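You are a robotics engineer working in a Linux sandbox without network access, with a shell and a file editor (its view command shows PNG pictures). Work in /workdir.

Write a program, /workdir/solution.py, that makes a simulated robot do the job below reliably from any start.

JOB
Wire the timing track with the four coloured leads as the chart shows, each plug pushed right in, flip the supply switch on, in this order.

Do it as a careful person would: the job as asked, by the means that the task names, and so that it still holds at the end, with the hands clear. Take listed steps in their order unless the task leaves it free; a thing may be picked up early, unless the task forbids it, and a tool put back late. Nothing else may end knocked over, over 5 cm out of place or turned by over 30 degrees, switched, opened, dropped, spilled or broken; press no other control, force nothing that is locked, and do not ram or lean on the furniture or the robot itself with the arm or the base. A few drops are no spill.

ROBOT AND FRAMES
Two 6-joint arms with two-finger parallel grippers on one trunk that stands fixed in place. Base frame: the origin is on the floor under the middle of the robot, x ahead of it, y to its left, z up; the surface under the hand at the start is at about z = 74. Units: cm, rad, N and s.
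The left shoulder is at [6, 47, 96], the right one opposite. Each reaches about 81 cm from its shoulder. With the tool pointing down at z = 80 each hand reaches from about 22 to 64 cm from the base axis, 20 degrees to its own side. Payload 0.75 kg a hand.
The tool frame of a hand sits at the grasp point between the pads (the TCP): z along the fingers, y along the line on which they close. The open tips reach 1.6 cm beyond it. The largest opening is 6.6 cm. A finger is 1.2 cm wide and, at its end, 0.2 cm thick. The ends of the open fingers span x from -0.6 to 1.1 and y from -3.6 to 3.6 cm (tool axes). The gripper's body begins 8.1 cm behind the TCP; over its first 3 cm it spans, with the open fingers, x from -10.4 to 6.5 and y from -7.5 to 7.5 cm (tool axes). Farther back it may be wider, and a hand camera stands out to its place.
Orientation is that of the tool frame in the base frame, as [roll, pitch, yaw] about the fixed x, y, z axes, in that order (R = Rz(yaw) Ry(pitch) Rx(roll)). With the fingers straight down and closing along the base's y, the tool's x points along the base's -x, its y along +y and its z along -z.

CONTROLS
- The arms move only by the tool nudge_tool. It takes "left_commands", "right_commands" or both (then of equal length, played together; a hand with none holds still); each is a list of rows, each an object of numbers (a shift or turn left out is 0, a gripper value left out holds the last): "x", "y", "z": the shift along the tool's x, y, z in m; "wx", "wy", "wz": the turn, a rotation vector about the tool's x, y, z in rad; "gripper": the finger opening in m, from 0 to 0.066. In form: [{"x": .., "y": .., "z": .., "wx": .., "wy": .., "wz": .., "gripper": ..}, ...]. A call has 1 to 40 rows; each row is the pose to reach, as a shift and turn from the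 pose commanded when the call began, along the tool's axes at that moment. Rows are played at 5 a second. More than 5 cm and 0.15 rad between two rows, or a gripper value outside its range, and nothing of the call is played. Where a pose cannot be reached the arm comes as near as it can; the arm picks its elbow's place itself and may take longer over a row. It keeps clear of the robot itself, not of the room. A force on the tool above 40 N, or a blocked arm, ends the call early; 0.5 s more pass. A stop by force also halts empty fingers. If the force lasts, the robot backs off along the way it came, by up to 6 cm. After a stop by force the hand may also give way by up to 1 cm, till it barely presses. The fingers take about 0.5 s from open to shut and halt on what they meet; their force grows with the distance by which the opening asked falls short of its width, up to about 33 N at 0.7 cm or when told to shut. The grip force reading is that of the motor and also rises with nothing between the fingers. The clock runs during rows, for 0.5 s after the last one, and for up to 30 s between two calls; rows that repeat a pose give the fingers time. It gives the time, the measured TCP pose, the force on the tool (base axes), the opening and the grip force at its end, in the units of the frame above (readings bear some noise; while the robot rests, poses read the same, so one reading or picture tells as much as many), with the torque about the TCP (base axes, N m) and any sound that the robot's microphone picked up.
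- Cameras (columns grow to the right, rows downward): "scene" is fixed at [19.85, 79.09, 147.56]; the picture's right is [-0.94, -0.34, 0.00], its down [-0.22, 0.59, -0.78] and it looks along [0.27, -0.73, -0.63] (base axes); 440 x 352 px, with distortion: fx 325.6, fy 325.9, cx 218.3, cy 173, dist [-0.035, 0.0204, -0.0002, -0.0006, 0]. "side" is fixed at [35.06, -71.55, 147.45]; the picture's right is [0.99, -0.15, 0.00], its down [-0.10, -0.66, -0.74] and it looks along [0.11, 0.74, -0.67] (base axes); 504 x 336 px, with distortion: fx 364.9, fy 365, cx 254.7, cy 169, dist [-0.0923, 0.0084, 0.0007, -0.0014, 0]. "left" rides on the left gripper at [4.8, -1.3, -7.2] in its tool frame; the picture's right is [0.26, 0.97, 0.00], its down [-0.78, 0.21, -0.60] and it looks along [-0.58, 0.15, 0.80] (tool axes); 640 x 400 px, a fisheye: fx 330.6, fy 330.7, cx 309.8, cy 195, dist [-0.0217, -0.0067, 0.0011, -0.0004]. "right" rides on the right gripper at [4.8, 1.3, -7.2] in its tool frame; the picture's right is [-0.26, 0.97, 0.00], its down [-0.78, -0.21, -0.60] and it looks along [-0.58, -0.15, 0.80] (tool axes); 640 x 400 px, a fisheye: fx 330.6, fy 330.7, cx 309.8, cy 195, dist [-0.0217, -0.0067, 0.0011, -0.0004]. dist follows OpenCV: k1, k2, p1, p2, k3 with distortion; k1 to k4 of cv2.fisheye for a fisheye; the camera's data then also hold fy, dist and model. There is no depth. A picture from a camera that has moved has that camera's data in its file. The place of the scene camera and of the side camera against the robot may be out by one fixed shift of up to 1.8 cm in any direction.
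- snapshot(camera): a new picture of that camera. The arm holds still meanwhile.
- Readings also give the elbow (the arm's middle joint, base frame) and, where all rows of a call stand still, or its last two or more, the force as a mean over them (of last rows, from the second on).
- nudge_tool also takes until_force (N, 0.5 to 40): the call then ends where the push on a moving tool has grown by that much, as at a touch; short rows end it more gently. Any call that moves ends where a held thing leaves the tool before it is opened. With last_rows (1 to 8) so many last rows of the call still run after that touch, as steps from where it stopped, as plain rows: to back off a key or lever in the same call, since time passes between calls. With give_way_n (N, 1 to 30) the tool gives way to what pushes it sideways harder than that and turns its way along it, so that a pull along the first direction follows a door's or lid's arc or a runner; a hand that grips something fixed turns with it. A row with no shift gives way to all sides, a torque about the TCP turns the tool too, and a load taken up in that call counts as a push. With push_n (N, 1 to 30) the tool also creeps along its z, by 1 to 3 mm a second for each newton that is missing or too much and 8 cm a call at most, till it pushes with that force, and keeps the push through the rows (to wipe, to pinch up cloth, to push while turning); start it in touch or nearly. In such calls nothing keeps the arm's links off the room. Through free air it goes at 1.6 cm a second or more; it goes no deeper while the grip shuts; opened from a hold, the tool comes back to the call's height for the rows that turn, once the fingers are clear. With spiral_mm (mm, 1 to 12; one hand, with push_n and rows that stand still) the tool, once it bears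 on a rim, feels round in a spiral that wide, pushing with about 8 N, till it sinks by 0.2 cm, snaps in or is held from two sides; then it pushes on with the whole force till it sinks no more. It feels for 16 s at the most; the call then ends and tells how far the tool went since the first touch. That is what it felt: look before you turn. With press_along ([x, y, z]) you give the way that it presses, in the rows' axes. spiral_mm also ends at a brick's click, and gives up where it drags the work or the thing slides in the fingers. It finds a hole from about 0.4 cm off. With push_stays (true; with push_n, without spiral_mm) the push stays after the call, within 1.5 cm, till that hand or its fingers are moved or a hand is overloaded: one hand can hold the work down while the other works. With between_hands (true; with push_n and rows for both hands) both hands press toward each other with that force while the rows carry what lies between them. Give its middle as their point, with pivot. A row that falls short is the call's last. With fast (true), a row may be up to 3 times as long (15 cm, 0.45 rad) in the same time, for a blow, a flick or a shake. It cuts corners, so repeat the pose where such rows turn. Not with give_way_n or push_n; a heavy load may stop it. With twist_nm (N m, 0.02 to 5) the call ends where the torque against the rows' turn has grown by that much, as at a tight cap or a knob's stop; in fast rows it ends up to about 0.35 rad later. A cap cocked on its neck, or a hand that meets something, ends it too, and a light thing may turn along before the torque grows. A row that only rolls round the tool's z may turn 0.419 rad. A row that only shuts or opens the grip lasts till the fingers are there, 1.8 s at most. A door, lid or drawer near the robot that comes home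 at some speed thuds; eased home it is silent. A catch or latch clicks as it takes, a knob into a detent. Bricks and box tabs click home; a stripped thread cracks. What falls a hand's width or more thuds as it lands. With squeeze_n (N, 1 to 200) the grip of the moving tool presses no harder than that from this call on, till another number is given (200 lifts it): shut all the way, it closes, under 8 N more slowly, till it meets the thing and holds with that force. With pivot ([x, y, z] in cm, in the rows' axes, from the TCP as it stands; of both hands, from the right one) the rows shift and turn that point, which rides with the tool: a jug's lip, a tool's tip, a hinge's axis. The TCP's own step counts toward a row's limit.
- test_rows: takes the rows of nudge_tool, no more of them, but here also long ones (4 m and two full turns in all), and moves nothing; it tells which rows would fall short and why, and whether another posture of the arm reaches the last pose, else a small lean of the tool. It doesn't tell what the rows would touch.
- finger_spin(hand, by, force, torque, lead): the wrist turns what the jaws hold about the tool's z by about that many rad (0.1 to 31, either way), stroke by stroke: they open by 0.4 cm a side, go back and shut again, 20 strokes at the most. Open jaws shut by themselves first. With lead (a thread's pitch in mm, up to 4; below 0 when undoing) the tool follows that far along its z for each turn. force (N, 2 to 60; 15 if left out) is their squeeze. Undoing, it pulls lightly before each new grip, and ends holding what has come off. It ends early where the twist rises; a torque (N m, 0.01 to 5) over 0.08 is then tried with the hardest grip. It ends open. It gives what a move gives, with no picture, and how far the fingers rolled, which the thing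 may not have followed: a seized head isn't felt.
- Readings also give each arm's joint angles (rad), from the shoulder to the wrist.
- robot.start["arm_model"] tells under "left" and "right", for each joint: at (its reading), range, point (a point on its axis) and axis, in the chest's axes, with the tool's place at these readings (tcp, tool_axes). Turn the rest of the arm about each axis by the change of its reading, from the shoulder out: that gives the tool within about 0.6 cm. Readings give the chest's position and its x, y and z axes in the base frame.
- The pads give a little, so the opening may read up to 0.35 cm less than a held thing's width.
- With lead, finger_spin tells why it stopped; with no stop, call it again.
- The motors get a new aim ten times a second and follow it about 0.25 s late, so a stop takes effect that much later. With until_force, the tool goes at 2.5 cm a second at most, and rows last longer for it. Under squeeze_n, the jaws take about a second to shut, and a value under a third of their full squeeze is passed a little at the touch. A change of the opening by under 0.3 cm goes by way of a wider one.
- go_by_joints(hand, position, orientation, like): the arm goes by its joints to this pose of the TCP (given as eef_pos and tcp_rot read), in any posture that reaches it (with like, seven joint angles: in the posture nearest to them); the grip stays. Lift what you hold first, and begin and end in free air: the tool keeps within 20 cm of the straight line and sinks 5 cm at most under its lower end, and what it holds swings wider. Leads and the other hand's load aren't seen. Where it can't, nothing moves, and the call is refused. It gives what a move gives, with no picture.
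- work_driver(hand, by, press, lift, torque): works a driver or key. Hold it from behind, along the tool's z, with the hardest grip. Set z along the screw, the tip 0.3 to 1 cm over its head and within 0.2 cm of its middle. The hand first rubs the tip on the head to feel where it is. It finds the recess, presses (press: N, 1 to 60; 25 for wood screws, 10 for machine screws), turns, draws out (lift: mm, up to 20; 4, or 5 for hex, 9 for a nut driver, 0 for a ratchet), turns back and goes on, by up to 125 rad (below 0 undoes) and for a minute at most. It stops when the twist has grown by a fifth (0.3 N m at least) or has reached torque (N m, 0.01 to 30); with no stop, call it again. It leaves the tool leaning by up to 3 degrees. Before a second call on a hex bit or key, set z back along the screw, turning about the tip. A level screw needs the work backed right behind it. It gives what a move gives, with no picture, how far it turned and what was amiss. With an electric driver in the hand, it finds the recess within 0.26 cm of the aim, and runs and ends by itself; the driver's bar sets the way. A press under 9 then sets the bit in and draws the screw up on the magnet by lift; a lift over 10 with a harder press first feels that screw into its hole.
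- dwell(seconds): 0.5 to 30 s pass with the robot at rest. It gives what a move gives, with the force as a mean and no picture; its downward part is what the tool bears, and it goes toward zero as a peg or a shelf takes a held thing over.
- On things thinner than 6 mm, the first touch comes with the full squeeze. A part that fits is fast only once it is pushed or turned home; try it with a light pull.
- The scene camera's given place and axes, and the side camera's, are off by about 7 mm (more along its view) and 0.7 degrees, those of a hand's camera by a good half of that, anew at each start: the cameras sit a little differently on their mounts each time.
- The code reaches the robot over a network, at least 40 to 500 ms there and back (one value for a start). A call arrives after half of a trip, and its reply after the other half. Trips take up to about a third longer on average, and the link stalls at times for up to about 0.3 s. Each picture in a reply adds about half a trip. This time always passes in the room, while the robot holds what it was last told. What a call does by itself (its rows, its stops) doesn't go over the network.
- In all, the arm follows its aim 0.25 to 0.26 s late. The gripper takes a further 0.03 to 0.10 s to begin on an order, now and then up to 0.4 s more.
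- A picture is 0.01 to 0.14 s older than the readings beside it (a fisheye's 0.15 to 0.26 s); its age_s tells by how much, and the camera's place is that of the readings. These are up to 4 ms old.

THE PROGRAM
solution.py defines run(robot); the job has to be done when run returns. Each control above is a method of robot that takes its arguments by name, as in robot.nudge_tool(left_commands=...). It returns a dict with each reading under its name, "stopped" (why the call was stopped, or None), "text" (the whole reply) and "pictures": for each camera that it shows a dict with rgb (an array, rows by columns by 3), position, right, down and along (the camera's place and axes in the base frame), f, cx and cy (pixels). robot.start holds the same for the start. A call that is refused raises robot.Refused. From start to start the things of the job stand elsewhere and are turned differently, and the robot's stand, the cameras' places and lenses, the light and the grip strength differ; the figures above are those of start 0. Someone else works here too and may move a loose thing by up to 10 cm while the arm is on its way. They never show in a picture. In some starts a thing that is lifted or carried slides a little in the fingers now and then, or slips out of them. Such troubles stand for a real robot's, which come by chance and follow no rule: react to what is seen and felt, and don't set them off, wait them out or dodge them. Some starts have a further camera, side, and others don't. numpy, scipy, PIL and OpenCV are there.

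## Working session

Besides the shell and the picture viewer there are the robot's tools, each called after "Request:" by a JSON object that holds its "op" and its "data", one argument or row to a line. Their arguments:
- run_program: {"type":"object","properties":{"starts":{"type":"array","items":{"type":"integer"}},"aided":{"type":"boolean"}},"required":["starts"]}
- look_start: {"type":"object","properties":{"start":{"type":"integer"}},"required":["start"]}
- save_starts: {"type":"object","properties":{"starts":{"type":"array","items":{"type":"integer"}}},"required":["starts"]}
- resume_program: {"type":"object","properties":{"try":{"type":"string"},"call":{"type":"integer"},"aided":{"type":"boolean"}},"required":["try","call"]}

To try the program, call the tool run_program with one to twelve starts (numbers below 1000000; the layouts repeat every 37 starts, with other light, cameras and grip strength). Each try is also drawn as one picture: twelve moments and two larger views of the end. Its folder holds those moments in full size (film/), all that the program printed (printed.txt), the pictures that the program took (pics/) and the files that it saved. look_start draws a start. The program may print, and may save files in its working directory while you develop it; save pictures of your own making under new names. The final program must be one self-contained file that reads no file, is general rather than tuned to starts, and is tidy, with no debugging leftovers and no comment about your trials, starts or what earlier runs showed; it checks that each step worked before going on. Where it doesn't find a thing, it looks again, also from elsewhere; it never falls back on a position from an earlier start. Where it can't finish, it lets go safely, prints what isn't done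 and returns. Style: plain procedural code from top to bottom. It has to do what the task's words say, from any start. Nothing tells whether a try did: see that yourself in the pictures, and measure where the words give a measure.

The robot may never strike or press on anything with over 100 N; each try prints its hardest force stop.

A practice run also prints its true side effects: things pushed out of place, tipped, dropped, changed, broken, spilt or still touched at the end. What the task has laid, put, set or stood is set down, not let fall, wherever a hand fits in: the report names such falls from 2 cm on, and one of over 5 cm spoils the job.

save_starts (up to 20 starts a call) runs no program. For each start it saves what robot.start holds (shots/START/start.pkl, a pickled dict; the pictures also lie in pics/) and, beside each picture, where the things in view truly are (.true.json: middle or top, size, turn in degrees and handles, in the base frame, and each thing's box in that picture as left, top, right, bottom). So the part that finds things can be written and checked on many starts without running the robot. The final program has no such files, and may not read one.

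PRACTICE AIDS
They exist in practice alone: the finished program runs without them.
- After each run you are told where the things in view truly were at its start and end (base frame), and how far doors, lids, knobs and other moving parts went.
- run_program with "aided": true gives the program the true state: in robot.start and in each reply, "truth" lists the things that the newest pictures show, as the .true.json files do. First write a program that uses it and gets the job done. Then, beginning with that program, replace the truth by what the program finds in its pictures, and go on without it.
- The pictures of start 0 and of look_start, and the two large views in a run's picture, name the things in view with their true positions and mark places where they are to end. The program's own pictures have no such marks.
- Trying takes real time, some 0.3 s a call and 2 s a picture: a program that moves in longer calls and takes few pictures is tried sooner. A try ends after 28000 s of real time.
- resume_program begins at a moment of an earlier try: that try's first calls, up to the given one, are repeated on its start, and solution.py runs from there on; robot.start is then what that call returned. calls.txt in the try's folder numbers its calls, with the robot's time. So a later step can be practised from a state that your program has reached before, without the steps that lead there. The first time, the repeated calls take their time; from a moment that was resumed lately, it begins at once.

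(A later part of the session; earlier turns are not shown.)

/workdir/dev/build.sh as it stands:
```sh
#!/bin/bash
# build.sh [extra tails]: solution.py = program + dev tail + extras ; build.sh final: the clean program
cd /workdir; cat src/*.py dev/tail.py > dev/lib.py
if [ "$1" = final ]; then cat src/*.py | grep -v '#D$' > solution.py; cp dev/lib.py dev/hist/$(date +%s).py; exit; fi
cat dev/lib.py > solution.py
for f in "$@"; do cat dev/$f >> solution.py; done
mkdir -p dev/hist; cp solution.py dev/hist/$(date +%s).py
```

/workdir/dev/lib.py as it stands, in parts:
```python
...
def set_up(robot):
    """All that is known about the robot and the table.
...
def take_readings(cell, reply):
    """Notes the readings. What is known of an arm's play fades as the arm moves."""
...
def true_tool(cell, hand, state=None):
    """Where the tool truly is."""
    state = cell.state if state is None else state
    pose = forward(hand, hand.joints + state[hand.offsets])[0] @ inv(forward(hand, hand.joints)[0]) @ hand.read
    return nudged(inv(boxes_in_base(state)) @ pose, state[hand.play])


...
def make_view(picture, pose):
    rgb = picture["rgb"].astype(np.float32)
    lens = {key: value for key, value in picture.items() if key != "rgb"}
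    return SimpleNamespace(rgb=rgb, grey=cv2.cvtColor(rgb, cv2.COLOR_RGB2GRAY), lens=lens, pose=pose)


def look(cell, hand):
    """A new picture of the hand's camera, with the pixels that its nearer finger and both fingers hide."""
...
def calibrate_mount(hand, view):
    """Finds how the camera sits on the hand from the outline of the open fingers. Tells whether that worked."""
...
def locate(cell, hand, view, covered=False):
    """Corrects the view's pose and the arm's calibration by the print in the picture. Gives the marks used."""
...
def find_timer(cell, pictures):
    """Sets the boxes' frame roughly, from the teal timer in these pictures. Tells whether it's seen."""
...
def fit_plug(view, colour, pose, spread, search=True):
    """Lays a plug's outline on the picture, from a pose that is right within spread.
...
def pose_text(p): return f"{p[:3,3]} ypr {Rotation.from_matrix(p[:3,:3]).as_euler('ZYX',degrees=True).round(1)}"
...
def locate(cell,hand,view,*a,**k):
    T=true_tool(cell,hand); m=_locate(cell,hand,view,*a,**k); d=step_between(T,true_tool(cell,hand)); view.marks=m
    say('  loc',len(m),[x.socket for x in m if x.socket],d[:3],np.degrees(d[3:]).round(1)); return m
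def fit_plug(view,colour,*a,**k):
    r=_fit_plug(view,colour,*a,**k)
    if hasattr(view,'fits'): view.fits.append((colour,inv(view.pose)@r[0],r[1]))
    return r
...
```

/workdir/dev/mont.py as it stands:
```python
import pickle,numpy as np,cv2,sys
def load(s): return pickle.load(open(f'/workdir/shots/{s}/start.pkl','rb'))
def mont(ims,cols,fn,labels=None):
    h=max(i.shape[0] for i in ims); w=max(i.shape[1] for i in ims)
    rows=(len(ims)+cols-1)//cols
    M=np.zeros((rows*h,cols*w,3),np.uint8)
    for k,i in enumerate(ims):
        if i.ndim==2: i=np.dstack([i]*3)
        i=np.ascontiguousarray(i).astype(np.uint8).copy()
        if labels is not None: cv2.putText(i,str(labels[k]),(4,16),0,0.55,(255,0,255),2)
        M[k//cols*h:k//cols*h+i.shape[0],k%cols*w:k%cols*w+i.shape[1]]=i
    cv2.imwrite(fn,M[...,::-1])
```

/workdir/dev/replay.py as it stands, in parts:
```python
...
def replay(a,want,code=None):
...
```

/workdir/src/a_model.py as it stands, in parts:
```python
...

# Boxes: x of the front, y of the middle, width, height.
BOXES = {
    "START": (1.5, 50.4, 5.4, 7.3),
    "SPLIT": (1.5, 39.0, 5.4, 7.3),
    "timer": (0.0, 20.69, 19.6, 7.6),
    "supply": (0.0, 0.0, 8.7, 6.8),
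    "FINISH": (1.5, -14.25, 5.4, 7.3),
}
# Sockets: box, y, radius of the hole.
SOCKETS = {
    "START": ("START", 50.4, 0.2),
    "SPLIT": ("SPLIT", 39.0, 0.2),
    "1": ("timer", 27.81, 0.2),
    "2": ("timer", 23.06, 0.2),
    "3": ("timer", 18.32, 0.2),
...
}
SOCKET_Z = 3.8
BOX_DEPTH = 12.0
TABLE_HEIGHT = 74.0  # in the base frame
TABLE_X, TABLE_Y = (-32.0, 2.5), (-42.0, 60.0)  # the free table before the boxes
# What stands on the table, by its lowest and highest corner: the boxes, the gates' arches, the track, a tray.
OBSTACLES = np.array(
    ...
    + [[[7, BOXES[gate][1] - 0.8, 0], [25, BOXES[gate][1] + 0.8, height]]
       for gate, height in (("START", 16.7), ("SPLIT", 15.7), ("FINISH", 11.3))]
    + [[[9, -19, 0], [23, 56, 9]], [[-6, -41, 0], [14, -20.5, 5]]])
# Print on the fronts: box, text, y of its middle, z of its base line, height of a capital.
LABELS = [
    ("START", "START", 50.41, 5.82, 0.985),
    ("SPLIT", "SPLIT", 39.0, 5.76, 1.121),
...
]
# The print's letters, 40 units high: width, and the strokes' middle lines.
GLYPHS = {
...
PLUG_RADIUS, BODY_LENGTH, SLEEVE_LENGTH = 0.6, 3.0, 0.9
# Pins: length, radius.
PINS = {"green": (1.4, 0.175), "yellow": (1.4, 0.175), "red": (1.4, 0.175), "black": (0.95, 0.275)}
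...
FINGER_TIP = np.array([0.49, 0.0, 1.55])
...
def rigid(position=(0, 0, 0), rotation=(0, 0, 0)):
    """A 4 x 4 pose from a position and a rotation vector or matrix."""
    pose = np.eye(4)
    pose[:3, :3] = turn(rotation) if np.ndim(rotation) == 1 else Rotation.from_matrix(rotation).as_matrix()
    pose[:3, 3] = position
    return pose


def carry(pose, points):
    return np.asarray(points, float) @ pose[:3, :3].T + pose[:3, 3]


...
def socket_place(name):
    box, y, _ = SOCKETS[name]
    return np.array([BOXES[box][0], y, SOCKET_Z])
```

```bash
cd /workdir; cut -c1-210 runs/008_start0/trace.txt
```

```text
  1   mv l 8 tip [-14.59  41.61  29.27] yaw -14 lag [-0.15 -0.06  0.27] F [-0. -0.  3.] w 6.58   
  2   mv r 6 tip [-14.37 -21.92  28.72] yaw 15 lag [ 0.08  0.38 -0.28] F [10.  5.  3.] w 6.60   
  3   mv l 10 tip [-13.25  25.26  10.  ] yaw -15 lag [-0.23  0.26 -0.  ] F [-6.  6.  1.] w 6.58   
  4   loc 21 ['1', '2', '3'] [ 0.88  3.53 -0.37] [ 0.5  1.6 -3.3]
  5   mv l 6 tip [-9.93 35.51  6.33] yaw 17 lag [ 0.03 -0.42  0.33] F [ 1. -2.  4.] w 6.58   
  6   loc 14 ['SPLIT', '2'] [-0.22  0.15  0.02] [0.3 0.4 0.2]
  7   mv l 8 tip [-14.58  44.58  28.02] yaw -15 lag [-0.13 -0.11 -1.  ] F [ 0. -1. -4.] w 6.58   
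  8   mv r 11 tip [-13.1    1.71  10.03] yaw 15 lag [-0.09 -0.28  0.03] F [-7. -8.  2.] w 6.60   
  9   loc 20 ['DC OUT', 'DC IN'] [-0.15  0.88 -0.27] [ 0.2 -1.5  0.9]
 10   mv r 5 tip [-10.31   3.08   6.1 ] yaw 40 lag [-0.3   0.09  0.09] F [-8. -7.  3.] w 6.60   
 11   loc 20 ['DC IN'] [-0.22  0.06 -0.09] [-0.2 -0.1  0.3]
 12   mv r 9 tip [-14.58 -18.96  28.12] yaw 15 lag [-0.17  0.16 -0.91] F [-1.  1. -5.] w 6.60   
 13   mv l 2 tip [-14.55  44.79  28.28] yaw -15 lag [-0.08 -0.1  -0.74] F [ 2. -3. -2.] w 6.58   
 15   mv l 5 tip [-17.86  44.98  28.82] yaw -15 lag [-0.23  0.1  -0.19] F [-9.  4. -4.] w 6.58   
 17   mv r 2 tip [-14.55 -18.95  28.33] yaw 15 lag [-0.08  0.14 -0.66] F [ 1.  1. -4.] w 6.60   
 19   mv r 4 tip [-17.89 -18.95  28.96] yaw 15 lag [-0.25  0.14 -0.04] F [-9. -4. -5.] w 6.60   
 20 plug black [32.19 39.39 74.72] [-22.11  53.71   0.6 ] ypr [94.5 -0.1 -5.9] 0.98 1.00
 20 plug yellow [ 31.19 -28.36  74.72] [-23.46 -16.53   0.59] ypr [-87.    0.3 -10.4] 0.98 1.00
 20 plug green [39.4  36.1  74.72] [-14.99  50.35   0.6 ] ypr [97.4 -0.   0.6] 0.96 1.00
 20 plug yellow [28.86 21.79 74.73] [-25.54  36.14   0.61] ypr [93.  -0.2  1.8] 0.97 0.96
 20 plug red [ 48.62 -23.45  74.72] [ -6.06 -11.75   0.6 ] ypr [-90.4   0.    2.6] 1.00 0.80
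 20 plug black [22.68 13.79 74.72] [-31.73  25.69   0.59] ypr [-90.6   0.2  -0.3] 0.89 0.73
 20 plug red [48.55 26.92 74.72] [-5.74 41.12  0.6 ] ypr [89.6 -0.  -1.1] 1.00 0.55
 20 plug green [ 45.86 -13.61  74.72] [-8.61 -1.89  0.6 ] ypr [-84.    0.1   1.1] 0.95 0.56
 21   mv l 20 tip [-14.65  45.57   6.68] yaw 97 lag [-0.29  0.01 -0.  ] F [-6.  5.  2.] w 2.81   
 22   loc 0 [] [0. 0. 0.] [0. 0. 0.]
 22 hover [-14.79  49.85   0.57] ypr [97.3  0.5  0.3] 0.99 0.83
 23   mv l 3 tip [-14.49  47.49   2.1 ] yaw 97 lag [ 0.07 -0.54  0.31] F [ 1. -1.  4.] w 2.81   
 24 low [-14.92  49.99   0.18] ypr [97.8  1.4  4.5] 0.92
 25   mv l 5 tip [-14.68  48.06   0.48] yaw 97 lag [ 0.08 -0.72  0.19] F [ 2. -1.  4.] w 2.81   
 26   mv l 2 tip [-14.7   48.1    0.25] yaw 97 lag [ 0.05 -0.68  0.22] F [ 2. -0.  4.] w 2.81   
 27   mv l 2 tip [-14.8   48.15  -0.04] yaw 97 lag [-0.04 -0.64  0.17] F [-1.  0.  5.] w 2.78   
 28   mv l 2 tip [-14.78  48.15  -0.05] yaw 98 lag [-0.02 -0.64  0.41] F [-2.  0.  9.] w 2.74   
 29   mv l 2 tip [-14.77  48.16  -0.06] yaw 98 lag [-0.01 -0.64  0.65] F [-5.  2. 15.] w 2.76   
 30 down [-14.98  50.19   0.1 ] ypr [97.   0.5  2.3] 0.87 in tool [-1.49 -0.06  2.11]
 31   mv l 3 tip [-14.36  48.17  -0.08] yaw 98 lag [ 0.37 -0.63  0.64] F [-0.  1. 12.] w 1.08   
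 32   mv l 5 tip [-15.08  48.36   3.56] yaw 97 lag [-0.29 -0.38 -0.71] F [ 4. -2. -5.] w 1.07   
 33   loc 0 [] [0. 0. 0.] [0. 0. 0.]
 33 load [ 1.61  0.11 -2.08] ypr [ 0.6 19.   0.3] 0.83 at [-15.47  50.48   3.81] ypr [97.9 -1.6  0.9]
 34   mv l 16 tip [-5.52 49.94  3.13] yaw 1 lag [-0.5  -0.41 -0.18] F [-7.  1.  2.] w 1.07   
 35   loc 9 ['START', 'SPLIT'] [-0.28 -0.16 -0.16] [-0.  -0.3 -0.2]
 35 load [ 1.57  0.06 -1.99] ypr [ 0.1 18.7 -1.9] 0.74 at [-3.71 49.85  3.25] ypr [ 0.2 -1.  -2.8]
 36   mv l 6 tip [-4.07 50.21  3.53] yaw -0 lag [-0.59 -0.49 -0.22] F [-8.  0.  2.] w 1.07   
 37   loc 9 ['SPLIT'] [-0.01 -0.03  0.01] [-0.  -0.2 -0. ]
 37 load [ 1.52  0.07 -1.94] ypr [ 0.8 19.4  0.7] 0.75 at [-2.04 50.24  3.82] ypr [ 0.2  0.4 -0.6]
 38   mv l 4 tip [-2.89 50.34  3.52] yaw -0 lag [-0.44 -0.5  -0.21] F [-8. -0.  2.] w 1.07   
 39   loc 9 ['SPLIT'] [-0.04 -0.    0.01] [-0.  -0.1 -0. ]
 39 load [ 1.47  0.06 -1.89] ypr [ 1.3 20.6  1.1] 0.76 at [-0.96 50.38  3.85] ypr [ 0.8  1.5 -0.5]
 40   mv l 3 tip [-2.31 50.3   3.54] yaw -1 lag [-0.41 -0.6  -0.09] F [-4. -0.  3.] w 1.07   
 41   loc 8 ['SPLIT'] [ 0.01  0.01 -0.03] [-0. -0.  0.]
 41 load [ 1.45  0.06 -1.86] ypr [ 1.5 21.1  1.3] 0.67 at [-0.37 50.33  3.91] ypr [ 0.2  0.3 -0.5]
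 42   mv l 2 tip [-1.97 50.43  3.21] yaw -1 lag [-0.54 -0.57 -0.28] F [-8.  1.  2.] w 1.07   
 43   loc 7 ['SPLIT'] [-0.01 -0.02  0.02] [ 0.  -0.1 -0.1]
 43 load [ 1.44  0.05 -1.85] ypr [ 1.6 21.3  0.1] 0.68 at [-0.06 50.42  3.63] ypr [ 0.1  0.8 -1.6]
 44   mv l 3 tip [-1.51 50.44  3.28] yaw -1 lag [-0.48 -0.53 -0.23] F [-9.  1.  2.] w 1.07   
 45   loc 7 ['SPLIT'] [-0.02  0.01  0.02] [-0. -0. -0.]
 45 load [ 1.43  0.04 -1.83] ypr [ 1.5 21.2  0.4] 0.69 at [ 0.37 50.45  3.72] ypr [-0.   0.5 -1.3]
 46   mv l 4 tip [-1.27 50.42  3.24] yaw -1 lag [-0.62 -0.55 -0.29] F [-11.   2.   2.] w 1.07   
 47   loc 7 ['SPLIT'] [ 0.02  0.02 -0.01] [ 0. -0.  0.]
 47 load [ 1.42  0.03 -1.8 ] ypr [ 1.4 21.3 -0.2] 0.77 at [ 0.63 50.44  3.67] ypr [-0.2  0.6 -1.9]
 48   mv l 3 tip [-0.86 50.47  3.25] yaw -1 lag [-0.63 -0.52 -0.27] F [-12.   1.   5.] w 1.07   
 49   loc 6 ['SPLIT'] [-0.02 -0.04  0.01] [-0.1  0.  -0. ]
 49 load [ 1.41  0.03 -1.79] ypr [ 1.3 21.2  0.9] 0.69 at [ 0.98 50.43  3.71] ypr [-0.1  0.7 -0.7]
 50   mv l 3 tip [-0.69 50.45  3.26] yaw -1 lag [-0.83 -0.5  -0.27] F [-16.   1.   7.] w 1.07   
 51   loc 6 ['SPLIT'] [-0.02 -0.01  0.01] [-0. -0. -0.]
 51 load [ 1.43  0.03 -1.8 ] ypr [ 1.1 20.7 -0.1] 0.75 at [ 1.18 50.43  3.7 ] ypr [-0.3  0.6 -1.7]
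 52   mv l 4 tip [-0.63 50.43  3.21] yaw -1 lag [-1.13 -0.49 -0.34] F [-22.   3.  10.] w 1.08   
 53   loc 6 ['SPLIT'] [ 0.01 -0.   -0.  ] [ 0. -0.  0.]
 53 load [ 1.44  0.04 -1.75] ypr [ 1.3 19.6 -0.8] 0.70 at [ 1.27 50.43  3.67] ypr [-0.2 -0.1 -2.4]
 54   mv l 4 tip [-0.3  50.43  3.15] yaw -1 lag [-1.21 -0.49 -0.4 ] F [-21.   3.  10.] w 1.08   ['heard: snap']
 55   loc 5 ['SPLIT'] [-0.01 -0.01  0.01] [-0.  0. -0.]
 55 load [ 1.47  0.03 -1.7 ] ypr [ 0.5 17.3 -0.7] 0.72 at [ 1.59 50.42  3.67] ypr [-0.8 -2.2 -2. ]
 56   mv l 3 tip [-0.19 50.41  3.1 ] yaw -1 lag [-1.48 -0.49 -0.46] F [-28.   5.  13.] w 1.09   
 57   loc 5 ['SPLIT'] [-0.04  0.    0.02] [ 0.  -0.  -0.1]
 57 load [ 1.5   0.04 -1.68] ypr [ 0.7 15.9 -0.3] 0.83 at [ 1.7  50.42  3.64] ypr [-0.7 -3.1 -1.7]
 58   mv l 5 tip [-0.23 50.41  3.1 ] yaw -1 lag [-0.88 -0.5  -0.48] F [-6. -0. 11.] w 1.09   
 59   mv l 3 tip [ 0.33 50.4   3.27] yaw -1 lag [-0.38 -0.55 -0.31] F [-1.  0.  3.] w 2.81   
 60   loc 5 ['SPLIT'] [ 0.02  0.02 -0.02] [-0.   0.   0.1]
 60 load [ 0.9   0.03 -1.65] ypr [ 1.7 18.9 -0.8] 0.92 at [ 1.69 50.41  3.65] ypr [-0.1 -1.7 -2.4]
 61   mv l 4 tip [-1.49 50.8   6.57] yaw -1 lag [-0.21 -0.11 -0.98] F [ 8. -1. -4.] w 2.81   
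 62   mv l 3 tip [-1.55 50.73  6.56] yaw -1 lag [-0.26 -0.18 -0.99] F [ 7.  0. -4.] w 6.62   
 63   loc 9 ['SPLIT'] [-0.07 -0.   -0.05] [ 0.1 -0.  -0. ]
 63 seated [ 1.48 50.39  3.78] ypr [0.3 0.5 1.5] 0.93
 64   mv l 8 tip [-14.46  44.96  28.18] yaw -14 lag [-0.09  0.14 -0.9 ] F [ 0.  0. -5.] w 6.62   
 65   mv r 20 tip [-6.   -7.08  6.73] yaw -90 lag [ 0.03 -0.13  0.05] F [-12. -10.   1.] w 2.80   
 66   loc 0 [] [0. 0. 0.] [0. 0. 0.]
 66 hover [ -5.65 -11.49   0.6 ] ypr [-89.9   0.    0.9] 1.00 0.82
 67   mv r 3 tip [-5.39 -9.05  2.25] yaw -90 lag [0.26 0.61 0.47] F [1. 1. 2.] w 2.80   
 68 low [ -5.6  -11.79   0.06] ypr [-89.9   2.1  -2.4] 1.00
 69   mv r 5 tip [-5.69 -9.87  0.49] yaw -89 lag [0.16 0.73 0.38] F [-2.  0.  3.] w 2.80   
 70   mv r 2 tip [-5.79 -9.98  0.2 ] yaw -89 lag [0.06 0.62 0.34] F [-3. -2.  3.] w 2.80   
 71   mv r 2 tip [-5.75 -9.91  0.04] yaw -89 lag [0.1  0.68 0.43] F [-1. -0.  3.] w 2.80   
 72   mv r 2 tip [-5.79 -9.97 -0.14] yaw -89 lag [0.06 0.63 0.5 ] F [-5. -3.  6.] w 2.80   
 73   mv r 2 tip [-5.77 -9.97 -0.14] yaw -89 lag [0.08 0.63 0.75] F [-3. -0.  9.] w 2.85   
 74 down [ -5.56 -11.8    0.09] ypr [-90.    1.7  -2.3] 0.97 in tool [-1.31  0.19  1.97]
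 75   mv r 3 tip [-5.9  -9.93 -0.14] yaw -89 lag [-0.04  0.67  0.75] F [-3.  0. 11.] w 1.09   
 76   mv r 5 tip [ -6.15 -10.26   3.1 ] yaw -89 lag [-0.28  0.39 -1.02] F [10.  7. -4.] w 1.08   
 77   loc 0 [] [0. 0. 0.] [0. 0. 0.]
 77 load [ 1.43  0.02 -1.77] ypr [ 0.4 22.2  2.3] 1.00 at [ -6.11 -12.12   3.59] ypr [-89.5   1.    1.1]
 78   mv r 15 tip [ -5.32 -13.93   3.38] yaw -0 lag [-0.3   0.32  0.08] F [-9. -3.  2.] w 1.10   
 79   loc 15 ['DC OUT', 'FINISH'] [-0.22  0.17  0.13] [-0.2 -0.1 -0. ]
 79 load [ 1.45 -0.01 -1.76] ypr [-0.2 21.3  2.1] 1.00 at [ -3.63 -13.78   3.96] ypr [-0.4  1.5  2.5]
 80   mv r 5 tip [ -3.9  -14.06   3.23] yaw 0 lag [-0.42  0.47  0.02] F [-8. -4.  3.] w 1.10   
 81   loc 16 ['DC OUT', 'FINISH'] [-0.07  0.02 -0.  ] [-0.1 -0.   0. ]
 81 load [ 1.46 -0.02 -1.78] ypr [-0.4 21.1  1.9] 1.00 at [ -2.07 -14.06   3.71] ypr [-0.   0.1  2.1]
 82   mv r 4 tip [ -2.87 -14.22   3.33] yaw 0 lag [-0.41  0.49  0.04] F [-10.  -3.   2.] w 1.10   
 83   loc 15 ['DC OUT', 'FINISH'] [-0.02  0.01  0.  ] [-0.1  0.  -0.1]
 83 load [ 1.46 -0.02 -1.77] ypr [-0.4 20.9  2.1] 1.00 at [ -1.   -14.23   3.83] ypr [-0.1 -0.2  2.2]
 84   mv r 3 tip [ -2.25 -14.24   3.29] yaw 0 lag [-0.36  0.49  0.02] F [-9. -2.  2.] w 1.10   
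 85   loc 11 ['FINISH'] [-0.03 -0.03  0.01] [ 0.  -0.1  0.1]
 85 load [ 1.45 -0.02 -1.75] ypr [-0.5 20.9  1.8] 0.98 at [ -0.39 -14.28   3.8 ] ypr [-0.1 -0.2  1.9]
 86   mv r 2 tip [ -1.78 -14.23   3.32] yaw 0 lag [-0.37  0.51  0.04] F [-8. -3.  2.] w 1.10   
 87   loc 8 [] [ 0.    0.02 -0.03] [-0.  -0.1 -0.1]
 87 load [ 1.46 -0.02 -1.76] ypr [-0.4 20.6  2.9] 1.00 at [  0.12 -14.22   3.81] ypr [-0.1 -0.6  3. ]
 88   mv r 3 tip [ -1.42 -14.25   3.21] yaw 0 lag [-0.42  0.48 -0.04] F [-10.  -4.   2.] w 1.10   
 89   loc 8 [] [-0.03 -0.01  0.02] [ 0.  -0.   0.1]
 89 load [ 1.46 -0.02 -1.76] ypr [-0.4 20.6  2.8] 1.00 at [  0.44 -14.27   3.75] ypr [-0.2 -0.5  2.8]
 90   mv r 4 tip [ -1.2  -14.3    3.13] yaw 0 lag [-0.57  0.44 -0.15] F [-12.  -4.   3.] w 1.10   
 91   loc 8 [] [-0.    0.03 -0.01] [-0. -0.  0.]
 91 load [ 1.45 -0.02 -1.75] ypr [-0.5 20.7  3. ] 1.00 at [  0.68 -14.29   3.62] ypr [-0.3 -0.3  3. ]
 92   mv r 3 tip [ -0.88 -14.24   3.12] yaw 0 lag [-0.65  0.47 -0.14] F [-13.  -5.   3.] w 1.10   
 93   loc 6 [] [ 0.01 -0.02  0.  ] [-0. -0. -0.]
 93 load [ 1.45 -0.02 -1.74] ypr [-0.5 20.7  2.2] 1.00 at [  1.01 -14.28   3.64] ypr [-0.3 -0.1  2.1]
 94   mv r 3 tip [ -0.64 -14.26   3.12] yaw 0 lag [-0.82  0.49 -0.14] F [-18.  -5.   6.] w 1.10   
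 95   loc 5 [] [-0.01 -0.    0.01] [0. 0. 0.]
 95 load [ 1.45 -0.02 -1.72] ypr [-0.4 20.4  2.7] 1.00 at [  1.22 -14.28   3.65] ypr [-0.3 -0.1  2.4]
 96   mv r 4 tip [ -0.36 -14.24   3.13] yaw 0 lag [-0.92  0.52 -0.14] F [-18.  -5.   7.] w 1.10   
 97   loc 4 [] [-0.02 -0.02  0.  ] [-0.  0.  0.]
 97 load [ 1.44 -0.02 -1.71] ypr [-0.5 20.1  1.4] 1.00 at [  1.49 -14.28   3.66] ypr [-0.4 -0.2  1. ]
 98   mv r 3 tip [ -0.13 -14.27   3.15] yaw 0 lag [-1.08  0.52 -0.12] F [-23.  -8.   9.] w 1.10   ['heard: snap']
 99   loc 3 [] [ 0.01  0.01 -0.01] [ 0. -0.  0.]
 99 load [ 1.43 -0.03 -1.72] ypr [-0.7 20.3  0.1] 1.00 at [  1.74 -14.29   3.65] ypr [-0.5  0.1 -0.3]
100   mv r 3 tip [ -0.11 -14.25   3.09] yaw 0 lag [-1.45  0.55 -0.17] F [-30. -10.  13.] w 1.11   
101   loc 3 [] [ 0.01 -0.01  0.  ] [-0. -0.  0.]
101 load [ 1.45 -0.04 -1.68] ypr [-1.  18.9  0.7] 1.00 at [  1.77 -14.29   3.62] ypr [-0.8 -0.6  0.2]
102   mv r 5 tip [ -0.09 -14.26   3.04] yaw 1 lag [-0.84  0.55 -0.22] F [-6. -0. 10.] w 1.11   
103   mv r 3 tip [ -0.13 -14.29   3.07] yaw 1 lag [-0.88  0.52 -0.19] F [ 2.  0. -1.] w 2.77   
104   loc 5 [] [-0.01  0.01 -0.02] [-0.  0.  0.]
104 load [ 1.44 -0.04 -1.62] ypr [-1.2 19.6 -2.2] 0.99 at [  1.71 -14.3    3.64] ypr [-0.8  0.  -2.8]
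105   mv r 4 tip [ -1.12 -14.74   6.44] yaw -0 lag [ 0.07  0.08 -0.81] F [10.  5. -5.] w 2.77   
106   mv r 3 tip [ -1.12 -14.73   6.45] yaw -0 lag [ 0.07  0.09 -0.8 ] F [-0. -1.  0.] w 6.57   
107   loc 9 [] [-0.01  0.04 -0.04] [ 0.  0. -0.]
107 seated [  1.48 -14.26   3.77] ypr [-0.5  0.6 -0.8] 0.89
108   mv r 8 tip [-14.58 -18.94  28.17] yaw 15 lag [-0.21  0.24 -0.83] F [-0.  0. -5.] w 6.57   
109   mv r 17 tip [-27.09  18.04  12.47] yaw -64 lag [  4.98 -13.07   5.73] F [ -3. -12.   0.] w 2.79   
110   loc 10 ['3'] [ 0.12 -0.38 -0.21] [-0.2 -0.5 -0.6]
110 END real 177 cpu 7 sim 131.20
110 state [ 54.52 -12.8   74.27   0.  ] [-0.6 -0.3  0.4  2.4  0.5 -5.3] [ 1.4  0.2 -0.  -2.6 -0.9  2.6] [ 4.7  -1.64 -7.27] [ 4.66  1.09 -7.34]
```

```bash
cd /workdir
python3 dev/replay.py 8 24,33,39,43,55,60,63,83,87,99,104,107 "240,130,160,200,2"
```

```text
(no output)
```

View /workdir/view/a.png

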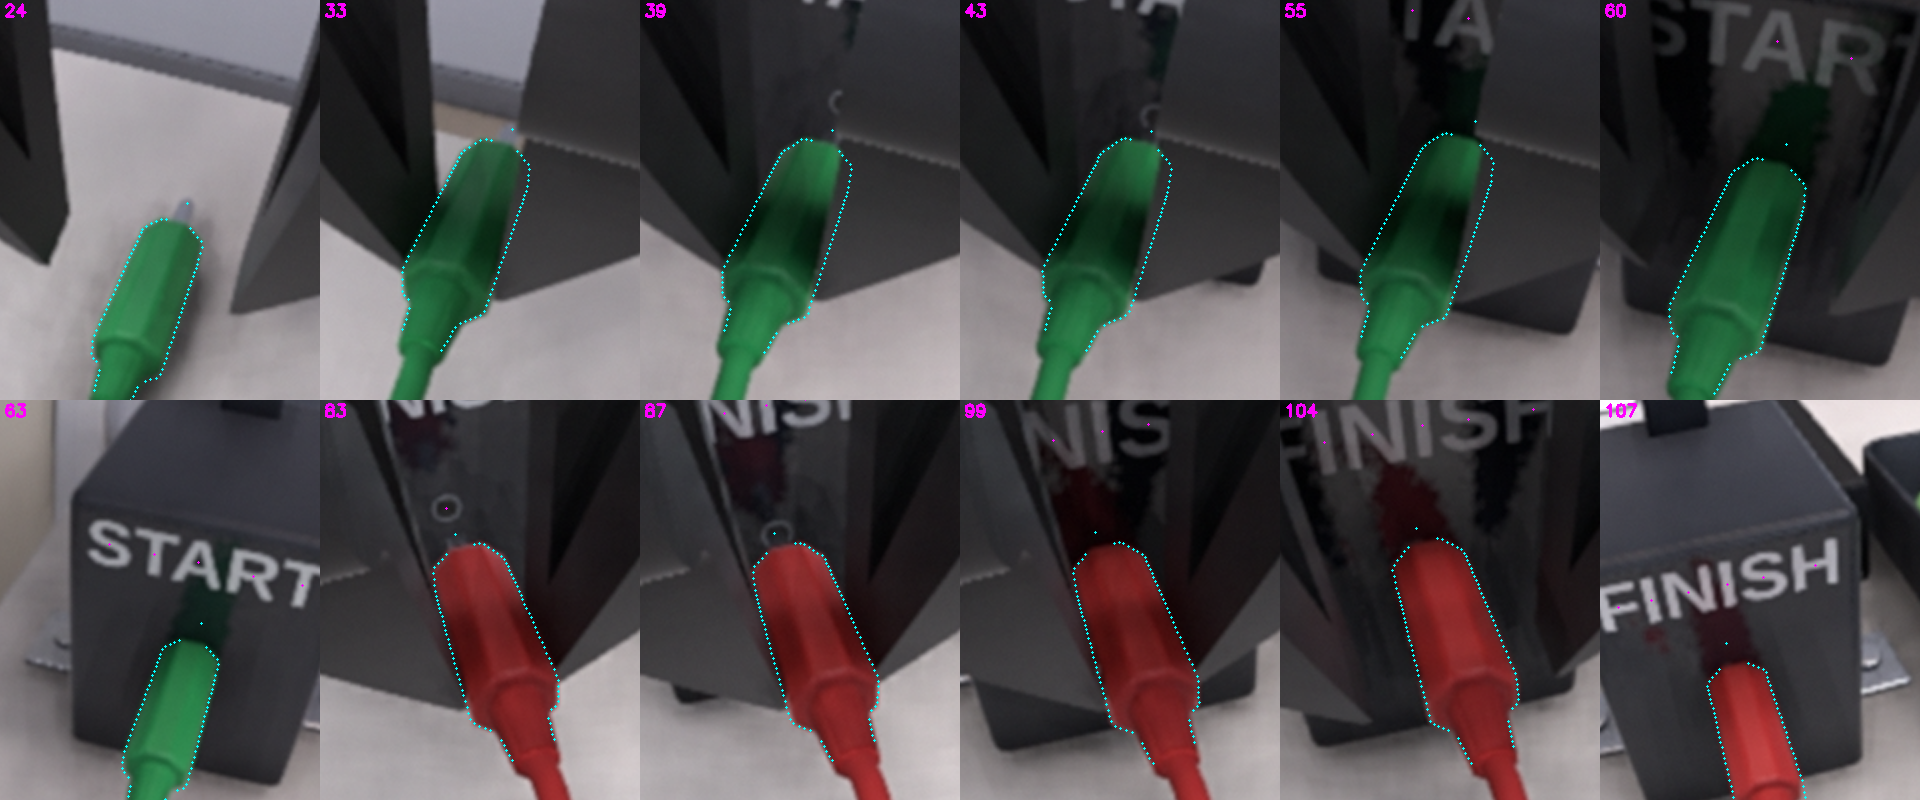

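```bash
cd /workdir; ls runs/008_start0 runs/008_start0/film; python3 dev/replay.py 8 14,16,18,20,63,110
```

```text
runs/008_start0:
calls.txt
film
film.png
log.pkl
pics
printed.txt
solution.py
trace.txt

runs/008_start0/film:
00_0s.png
01_12s.png
02_24s.png
03_38s.png
04_50s.png
05_61s.png
06_71s.png
07_84s.png
08_98s.png
09_110s.png
10_123s.png
11_132s.png
```

View /workdir/view/a.png

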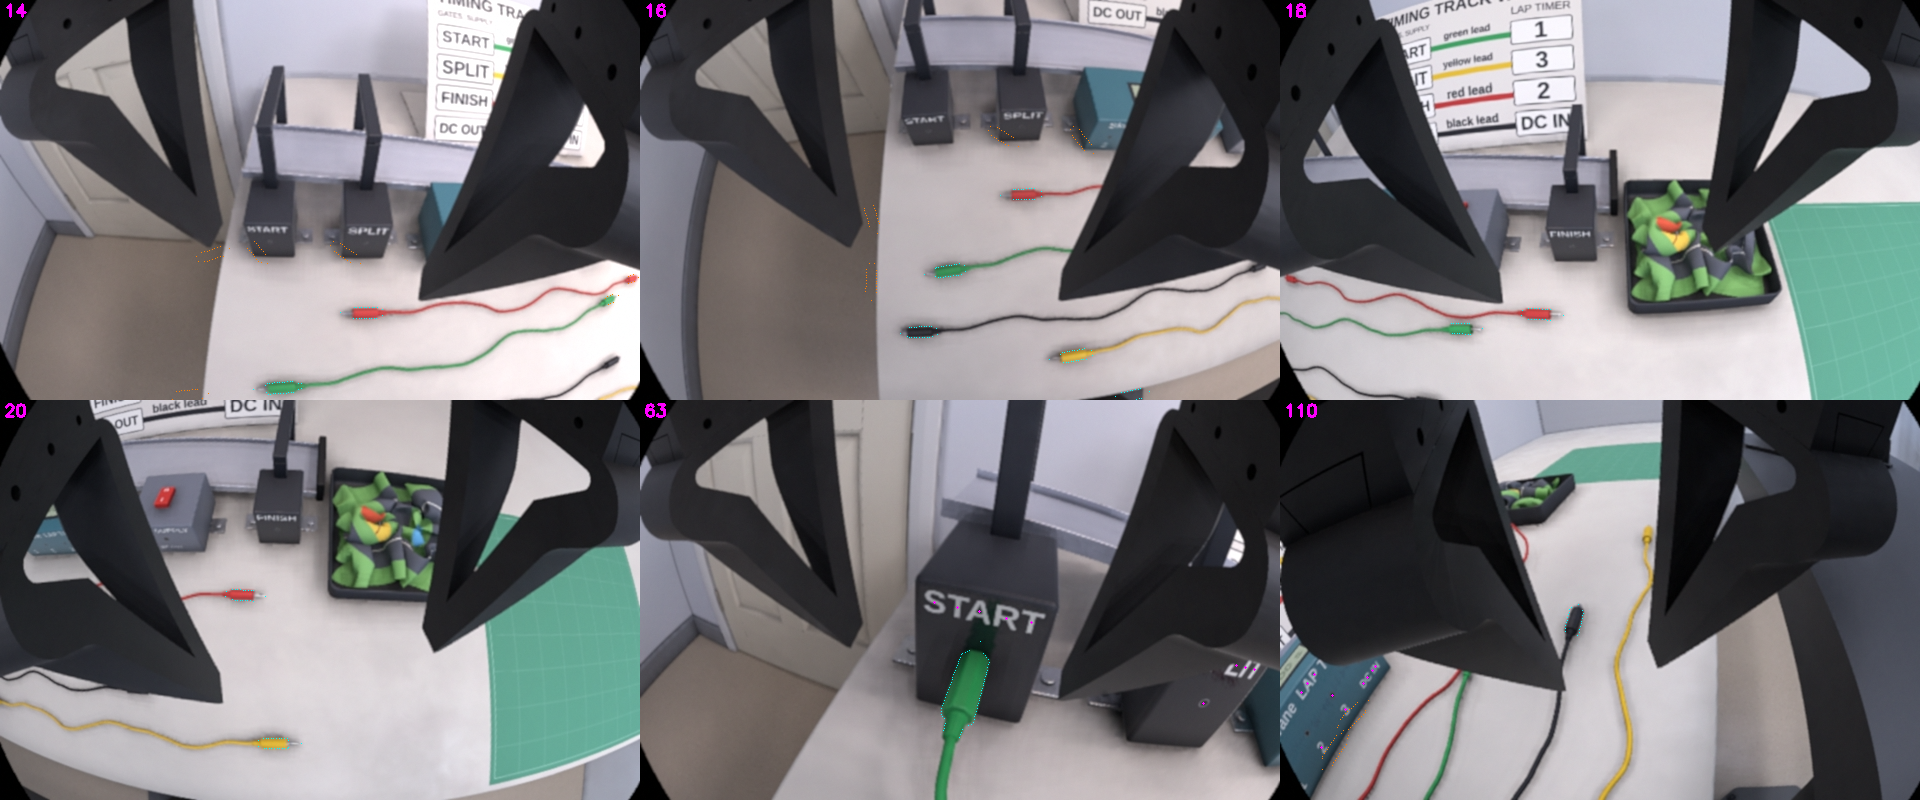

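View /workdir/runs/008_start0/film.png

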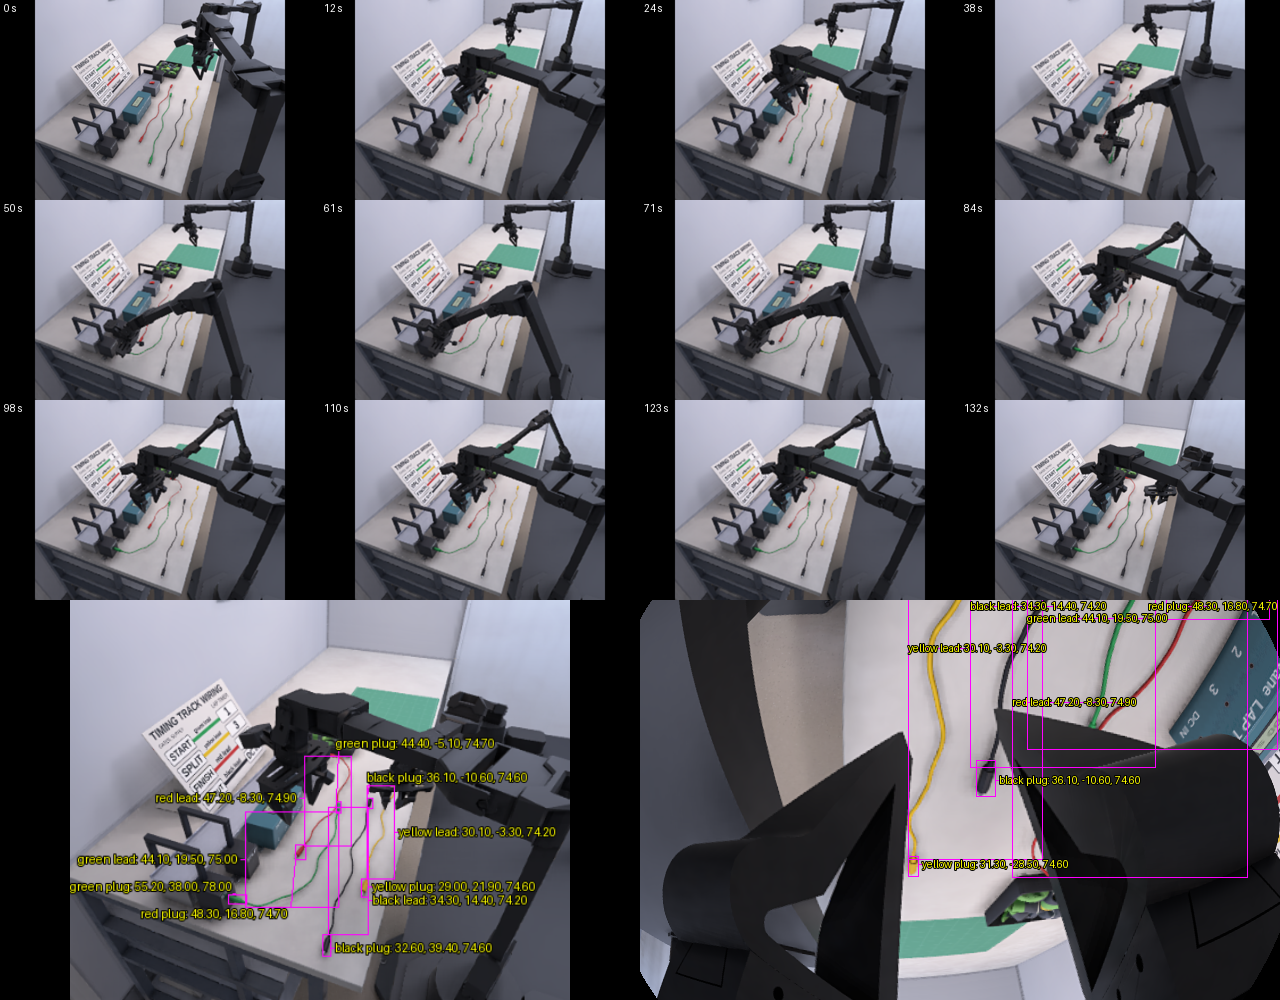

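```bash
cd /workdir; python3 - <<'E'
import sys; sys.path.insert(0,'dev')
import lib
k=1.0135
mid={'START':51.0,'SPLIT':39.5,'timer':21.0,'supply':0.0,'FINISH':-14.5}
s=open('src/a_model.py').read()
a=s.index('BOXES = {'); b=s.index('SOCKET_Z =')
t='BOXES = {\n'+''.join(f'    "{n}": ({x}, {mid[n]}, {w*k:.1f}, {4+(h-3.8)*k:.1f}),\n' for n,(x,y,w,h) in lib.BOXES.items())+'}\n# Sockets: box, y, radius of the hole.\nSOCKETS = {\n'
t+=''.join(f'    "{n}": ("{bx}", {mid[bx]+(y-lib.BOXES[bx][1])*k:.1f}, {r}),\n' for n,(bx,y,r) in lib.SOCKETS.items())+'}\n'
s=s[:a]+t+s[b:]
a=s.index('LABELS = ['); b=s.index("# The print's letters")
s=s[:a]+'LABELS = [\n'+''.join(f'    ("{bx}", "{tx}", {round(mid[bx]+(y-lib.BOXES[bx][1])*k,2 if tx in ("Skelvane","LAP","TIMER") else 1)}, {4+(z-3.8)*k:.2f}, {h*k:.3f}),\n' for bx,tx,y,z,h in lib.LABELS)+']\n'+s[b:]
s=s.replace('SOCKET_Z = 3.8','SOCKET_Z = 4.0').replace("(-32.0, 2.5), (-42.0, 60.0)","(-31.0, 2.5), (-32.0, 57.5)")
s=s.replace("# Boxes: x of","""# The chart: for each lead its socket on the timer, and the one on a gate or the supply.
CHART = {"green": ("1", "START"), "black": ("DC IN", "DC OUT"), "red": ("2", "FINISH"), "yellow": ("3", "SPLIT")}
# Boxes: x of""")
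s=s.replace("    + [[[9, -19, 0]","    + [[[2.5, -1.2, 0], [5.7, 1.2, 8.4]], [[9, -19, 0]").replace("the gates' arches, the track","the arches, the switch, the track").replace('("START", 16.7), ("SPLIT", 15.7), ("FINISH", 11.3)','("START", 17.1), ("SPLIT", 16.1), ("FINISH", 11.6)')
s=s.replace("# Pins: length","LEAD_LENGTH = 46.0\n# Pins: length")
open('src/a_model.py','w').write(s)
E
sed -n 18,70p src/a_model.py; dev/build.sh; cd dev; cat > t3.py <<'E'
import lib; from lib import *; from mont import *
L=pickle.load(open('../runs/008_start0/log.pkl','rb'))
cell=set_up(SimpleNamespace(start=L[0][2])); find_timer(cell,L[0][2]['pictures'].values())
for h in cell.hands: calibrate_mount(h,make_view(L[0][2]['pictures'][h.name],None))
V={}
for i,l in enumerate(L[:109]):
    if l[0]=='nudge_tool': take_readings(cell,l[2])
    if l[0]=='snapshot':
        h=cell.hands[l[1]['camera']=='right']; cell.robot.snapshot=lambda camera:l[2]; v=look(cell,h); m=locate(cell,h,v); V[i]=v
        if i in(4,6,9,11): print(len(m),np.array([x.shift for x in m]).std(0)*10,cell.state[:4])
        if i in(30,74): print('tip',carry(true_tool(cell,h),FINGER_TIP))
for R,Ln in((.6,3),(.59,3),(.59,2.95),(.58,2.9)):
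    lib.PLUG_RADIUS,lib.BODY_LENGTH=R,Ln; print(R,Ln)
    for i,c,s in((57,'green','START'),(60,'green','START'),(63,'green','START'),(99,'red','FINISH'),(104,'red','FINISH'),(107,'red','FINISH')):
        p,m=fit_plug(V[i],c,rigid(socket_place(s)),np.array([.3,.3,.3,.05,.1,.1])); p[:3,3]-=socket_place(s); print('  ',i,pose_text(p),'%.2f'%m)
E
python3 t3.py
```

```text
# The chart: for each lead its socket on the timer, and the one on a gate or the supply.
CHART = {"green": ("1", "START"), "black": ("DC IN", "DC OUT"), "red": ("2", "FINISH"), "yellow": ("3", "SPLIT")}
# Boxes: x of the front, y of the middle, width, height.
BOXES = {
    "START": (1.5, 51.0, 5.5, 7.5),
    "SPLIT": (1.5, 39.5, 5.5, 7.5),
    "timer": (0.0, 21.0, 19.9, 7.9),
    "supply": (0.0, 0.0, 8.8, 7.0),
    "FINISH": (1.5, -14.5, 5.5, 7.5),
}
# Sockets: box, y, radius of the hole.
SOCKETS = {
    "START": ("START", 51.0, 0.2),
    "SPLIT": ("SPLIT", 39.5, 0.2),
    "1": ("timer", 28.2, 0.2),
    "2": ("timer", 23.4, 0.2),
    "3": ("timer", 18.6, 0.2),
    "DC IN": ("timer", 13.8, 0.3),
    "DC OUT": ("supply", 0.0, 0.3),
    "FINISH": ("FINISH", -14.5, 0.2),
}
SOCKET_Z = 4.0
BOX_DEPTH = 12.0
TABLE_HEIGHT = 74.0  # in the base frame
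TABLE_X, TABLE_Y = (-31.0, 2.5), (-32.0, 57.5)  # the free table before the boxes
# What stands on the table, by its lowest and highest corner: the boxes, the arches, the switch, the track, a tray.
OBSTACLES = np.array(
    [[[x, y - width / 2, 0], [BOX_DEPTH, y + width / 2, height]] for x, y, width, height in BOXES.values()]
    + [[[7, BOXES[gate][1] - 0.8, 0], [25, BOXES[gate][1] + 0.8, height]]
       for gate, height in (("START", 17.1), ("SPLIT", 16.1), ("FINISH", 11.6))]
    + [[[2.5, -1.2, 0], [5.7, 1.2, 8.4]], [[9, -19, 0], [23, 56, 9]], [[-6, -41, 0], [14, -20.5, 5]]])
# Print on the fronts: box, text, y of its middle, z of its base line, height of a capital.
LABELS = [
    ("START", "START", 51.0, 6.05, 0.998),
    ("SPLIT", "SPLIT", 39.5, 5.99, 1.136),
    ("timer", "Skelvane", 25.76, 6.27, 1.113),
    ("timer", "LAP", 19.79, 6.27, 1.098),
    ("timer", "TIMER", 15.28, 6.27, 1.098),
    ("timer", "1", 28.2, 1.25, 1.166),
    ("timer", "2", 23.4, 1.25, 1.145),
    ("timer", "3", 18.6, 1.25, 1.145),
    ("timer", "DC IN", 13.8, 1.41, 0.846),
    ("supply", "12 V SUPPLY", 0.0, 5.65, 0.831),
    ("supply", "DC OUT", 0.0, 1.52, 0.594),
    ("FINISH", "FINISH", -14.5, 6.06, 0.984),
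]
# The print's letters, 40 units high: width, and the strokes' middle lines.
GLYPHS = {
    " ": (16, ""),
    "1": (32, "8,32 18,37 17,3|8,3 26,3"),
    "2": (32, "6,32 12,37 21,37 26,32 24,24 8,9 5,3 26,3"),
    "3": (32, "6,32 11,37 21,37 26,30 21,23 15,21 22,19 26,12 23,5 13,3 6,8"),
21 [0.15 0.11] [ 54.74 -13.27  73.79   0.02]
14 [0.16 0.08] [ 54.67 -13.22  73.73   0.01]
21 [0.05 0.08] [ 55.07 -13.01  73.85   0.01]
20 [0.11 0.08] [ 54.96 -13.06  73.87   0.01]
tip [-15.01  48.52   0.3 ]
tip [-6.17 -9.96  0.24]
0.6 3
   57 [ 0.05 -0.   -0.06] ypr [-0.2 -1.3 -0.3] 0.81
   60 [ 0.05 -0.02 -0.06] ypr [0.2 0.2 0. ] 0.89
   63 [ 0.01 -0.02 -0.04] ypr [ 0.5  1.4 -0.4] 1.00
   99 [ 0.06 -0.03 -0.04] ypr [-0.6  0.2 -0.3] 1.00
   104 [ 0.09 -0.04 -0.08] ypr [-0.8 -0.3 -2. ] 0.99
   107 [ 0.03 -0.02 -0.07] ypr [-0.6  2.2  0.4] 1.00
0.59 3
   57 [-0.01 -0.01 -0.01] ypr [-0.1 -1.   0.1] 0.81
   60 [-0.03 -0.03  0.02] ypr [0.5 0.6 0.1] 0.97
   63 [-0.09 -0.03  0.06] ypr [ 0.6  2.1 -0.9] 1.00
   99 [-0.02 -0.02  0.02] ypr [-0.7  0.7 -0.2] 1.00
   104 [ 0.01 -0.03 -0.02] ypr [-1.   0.2 -1. ] 0.99
   107 [-0.02 -0.02 -0.01] ypr [-0.6  2.3  1.7] 1.00
0.59 2.95
   57 [-0.07 -0.02  0.03] ypr [-0.4 -1.9 -0.1] 0.83
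   60 [-0.08 -0.04  0.05] ypr [ 0.3 -0.1 -0.2] 0.97
   63 [-0.11 -0.03  0.08] ypr [ 0.4  1.1 -1. ] 1.00
   99 [-0.06 -0.01  0.05] ypr [-0.5 -0.2 -0.1] 1.00
   104 [-0.03 -0.03  0.01] ypr [-0.8 -0.5 -1.2] 1.00
   107 [-0.07 -0.01  0.03] ypr [-0.5  1.3  1.7] 1.00
0.58 2.9
   57 [-0.18 -0.03  0.12] ypr [-0.5 -2.5 -0.3] 0.83
   60 [-0.21 -0.06  0.15] ypr [ 0.3 -0.4 -0.4] 0.97
   63 [-0.24 -0.04  0.22] ypr [ 0.4  0.4 -1.6] 1.00
   99 [-0.17 -0.    0.14] ypr [-0.5 -0.7  0.4] 1.00
   104 [-0.16 -0.01  0.11] ypr [-0.8 -0.9 -0.9] 1.00
   107 [-0.18 -0.    0.15] ypr [-0.5  0.7  2.5] 1.00
```

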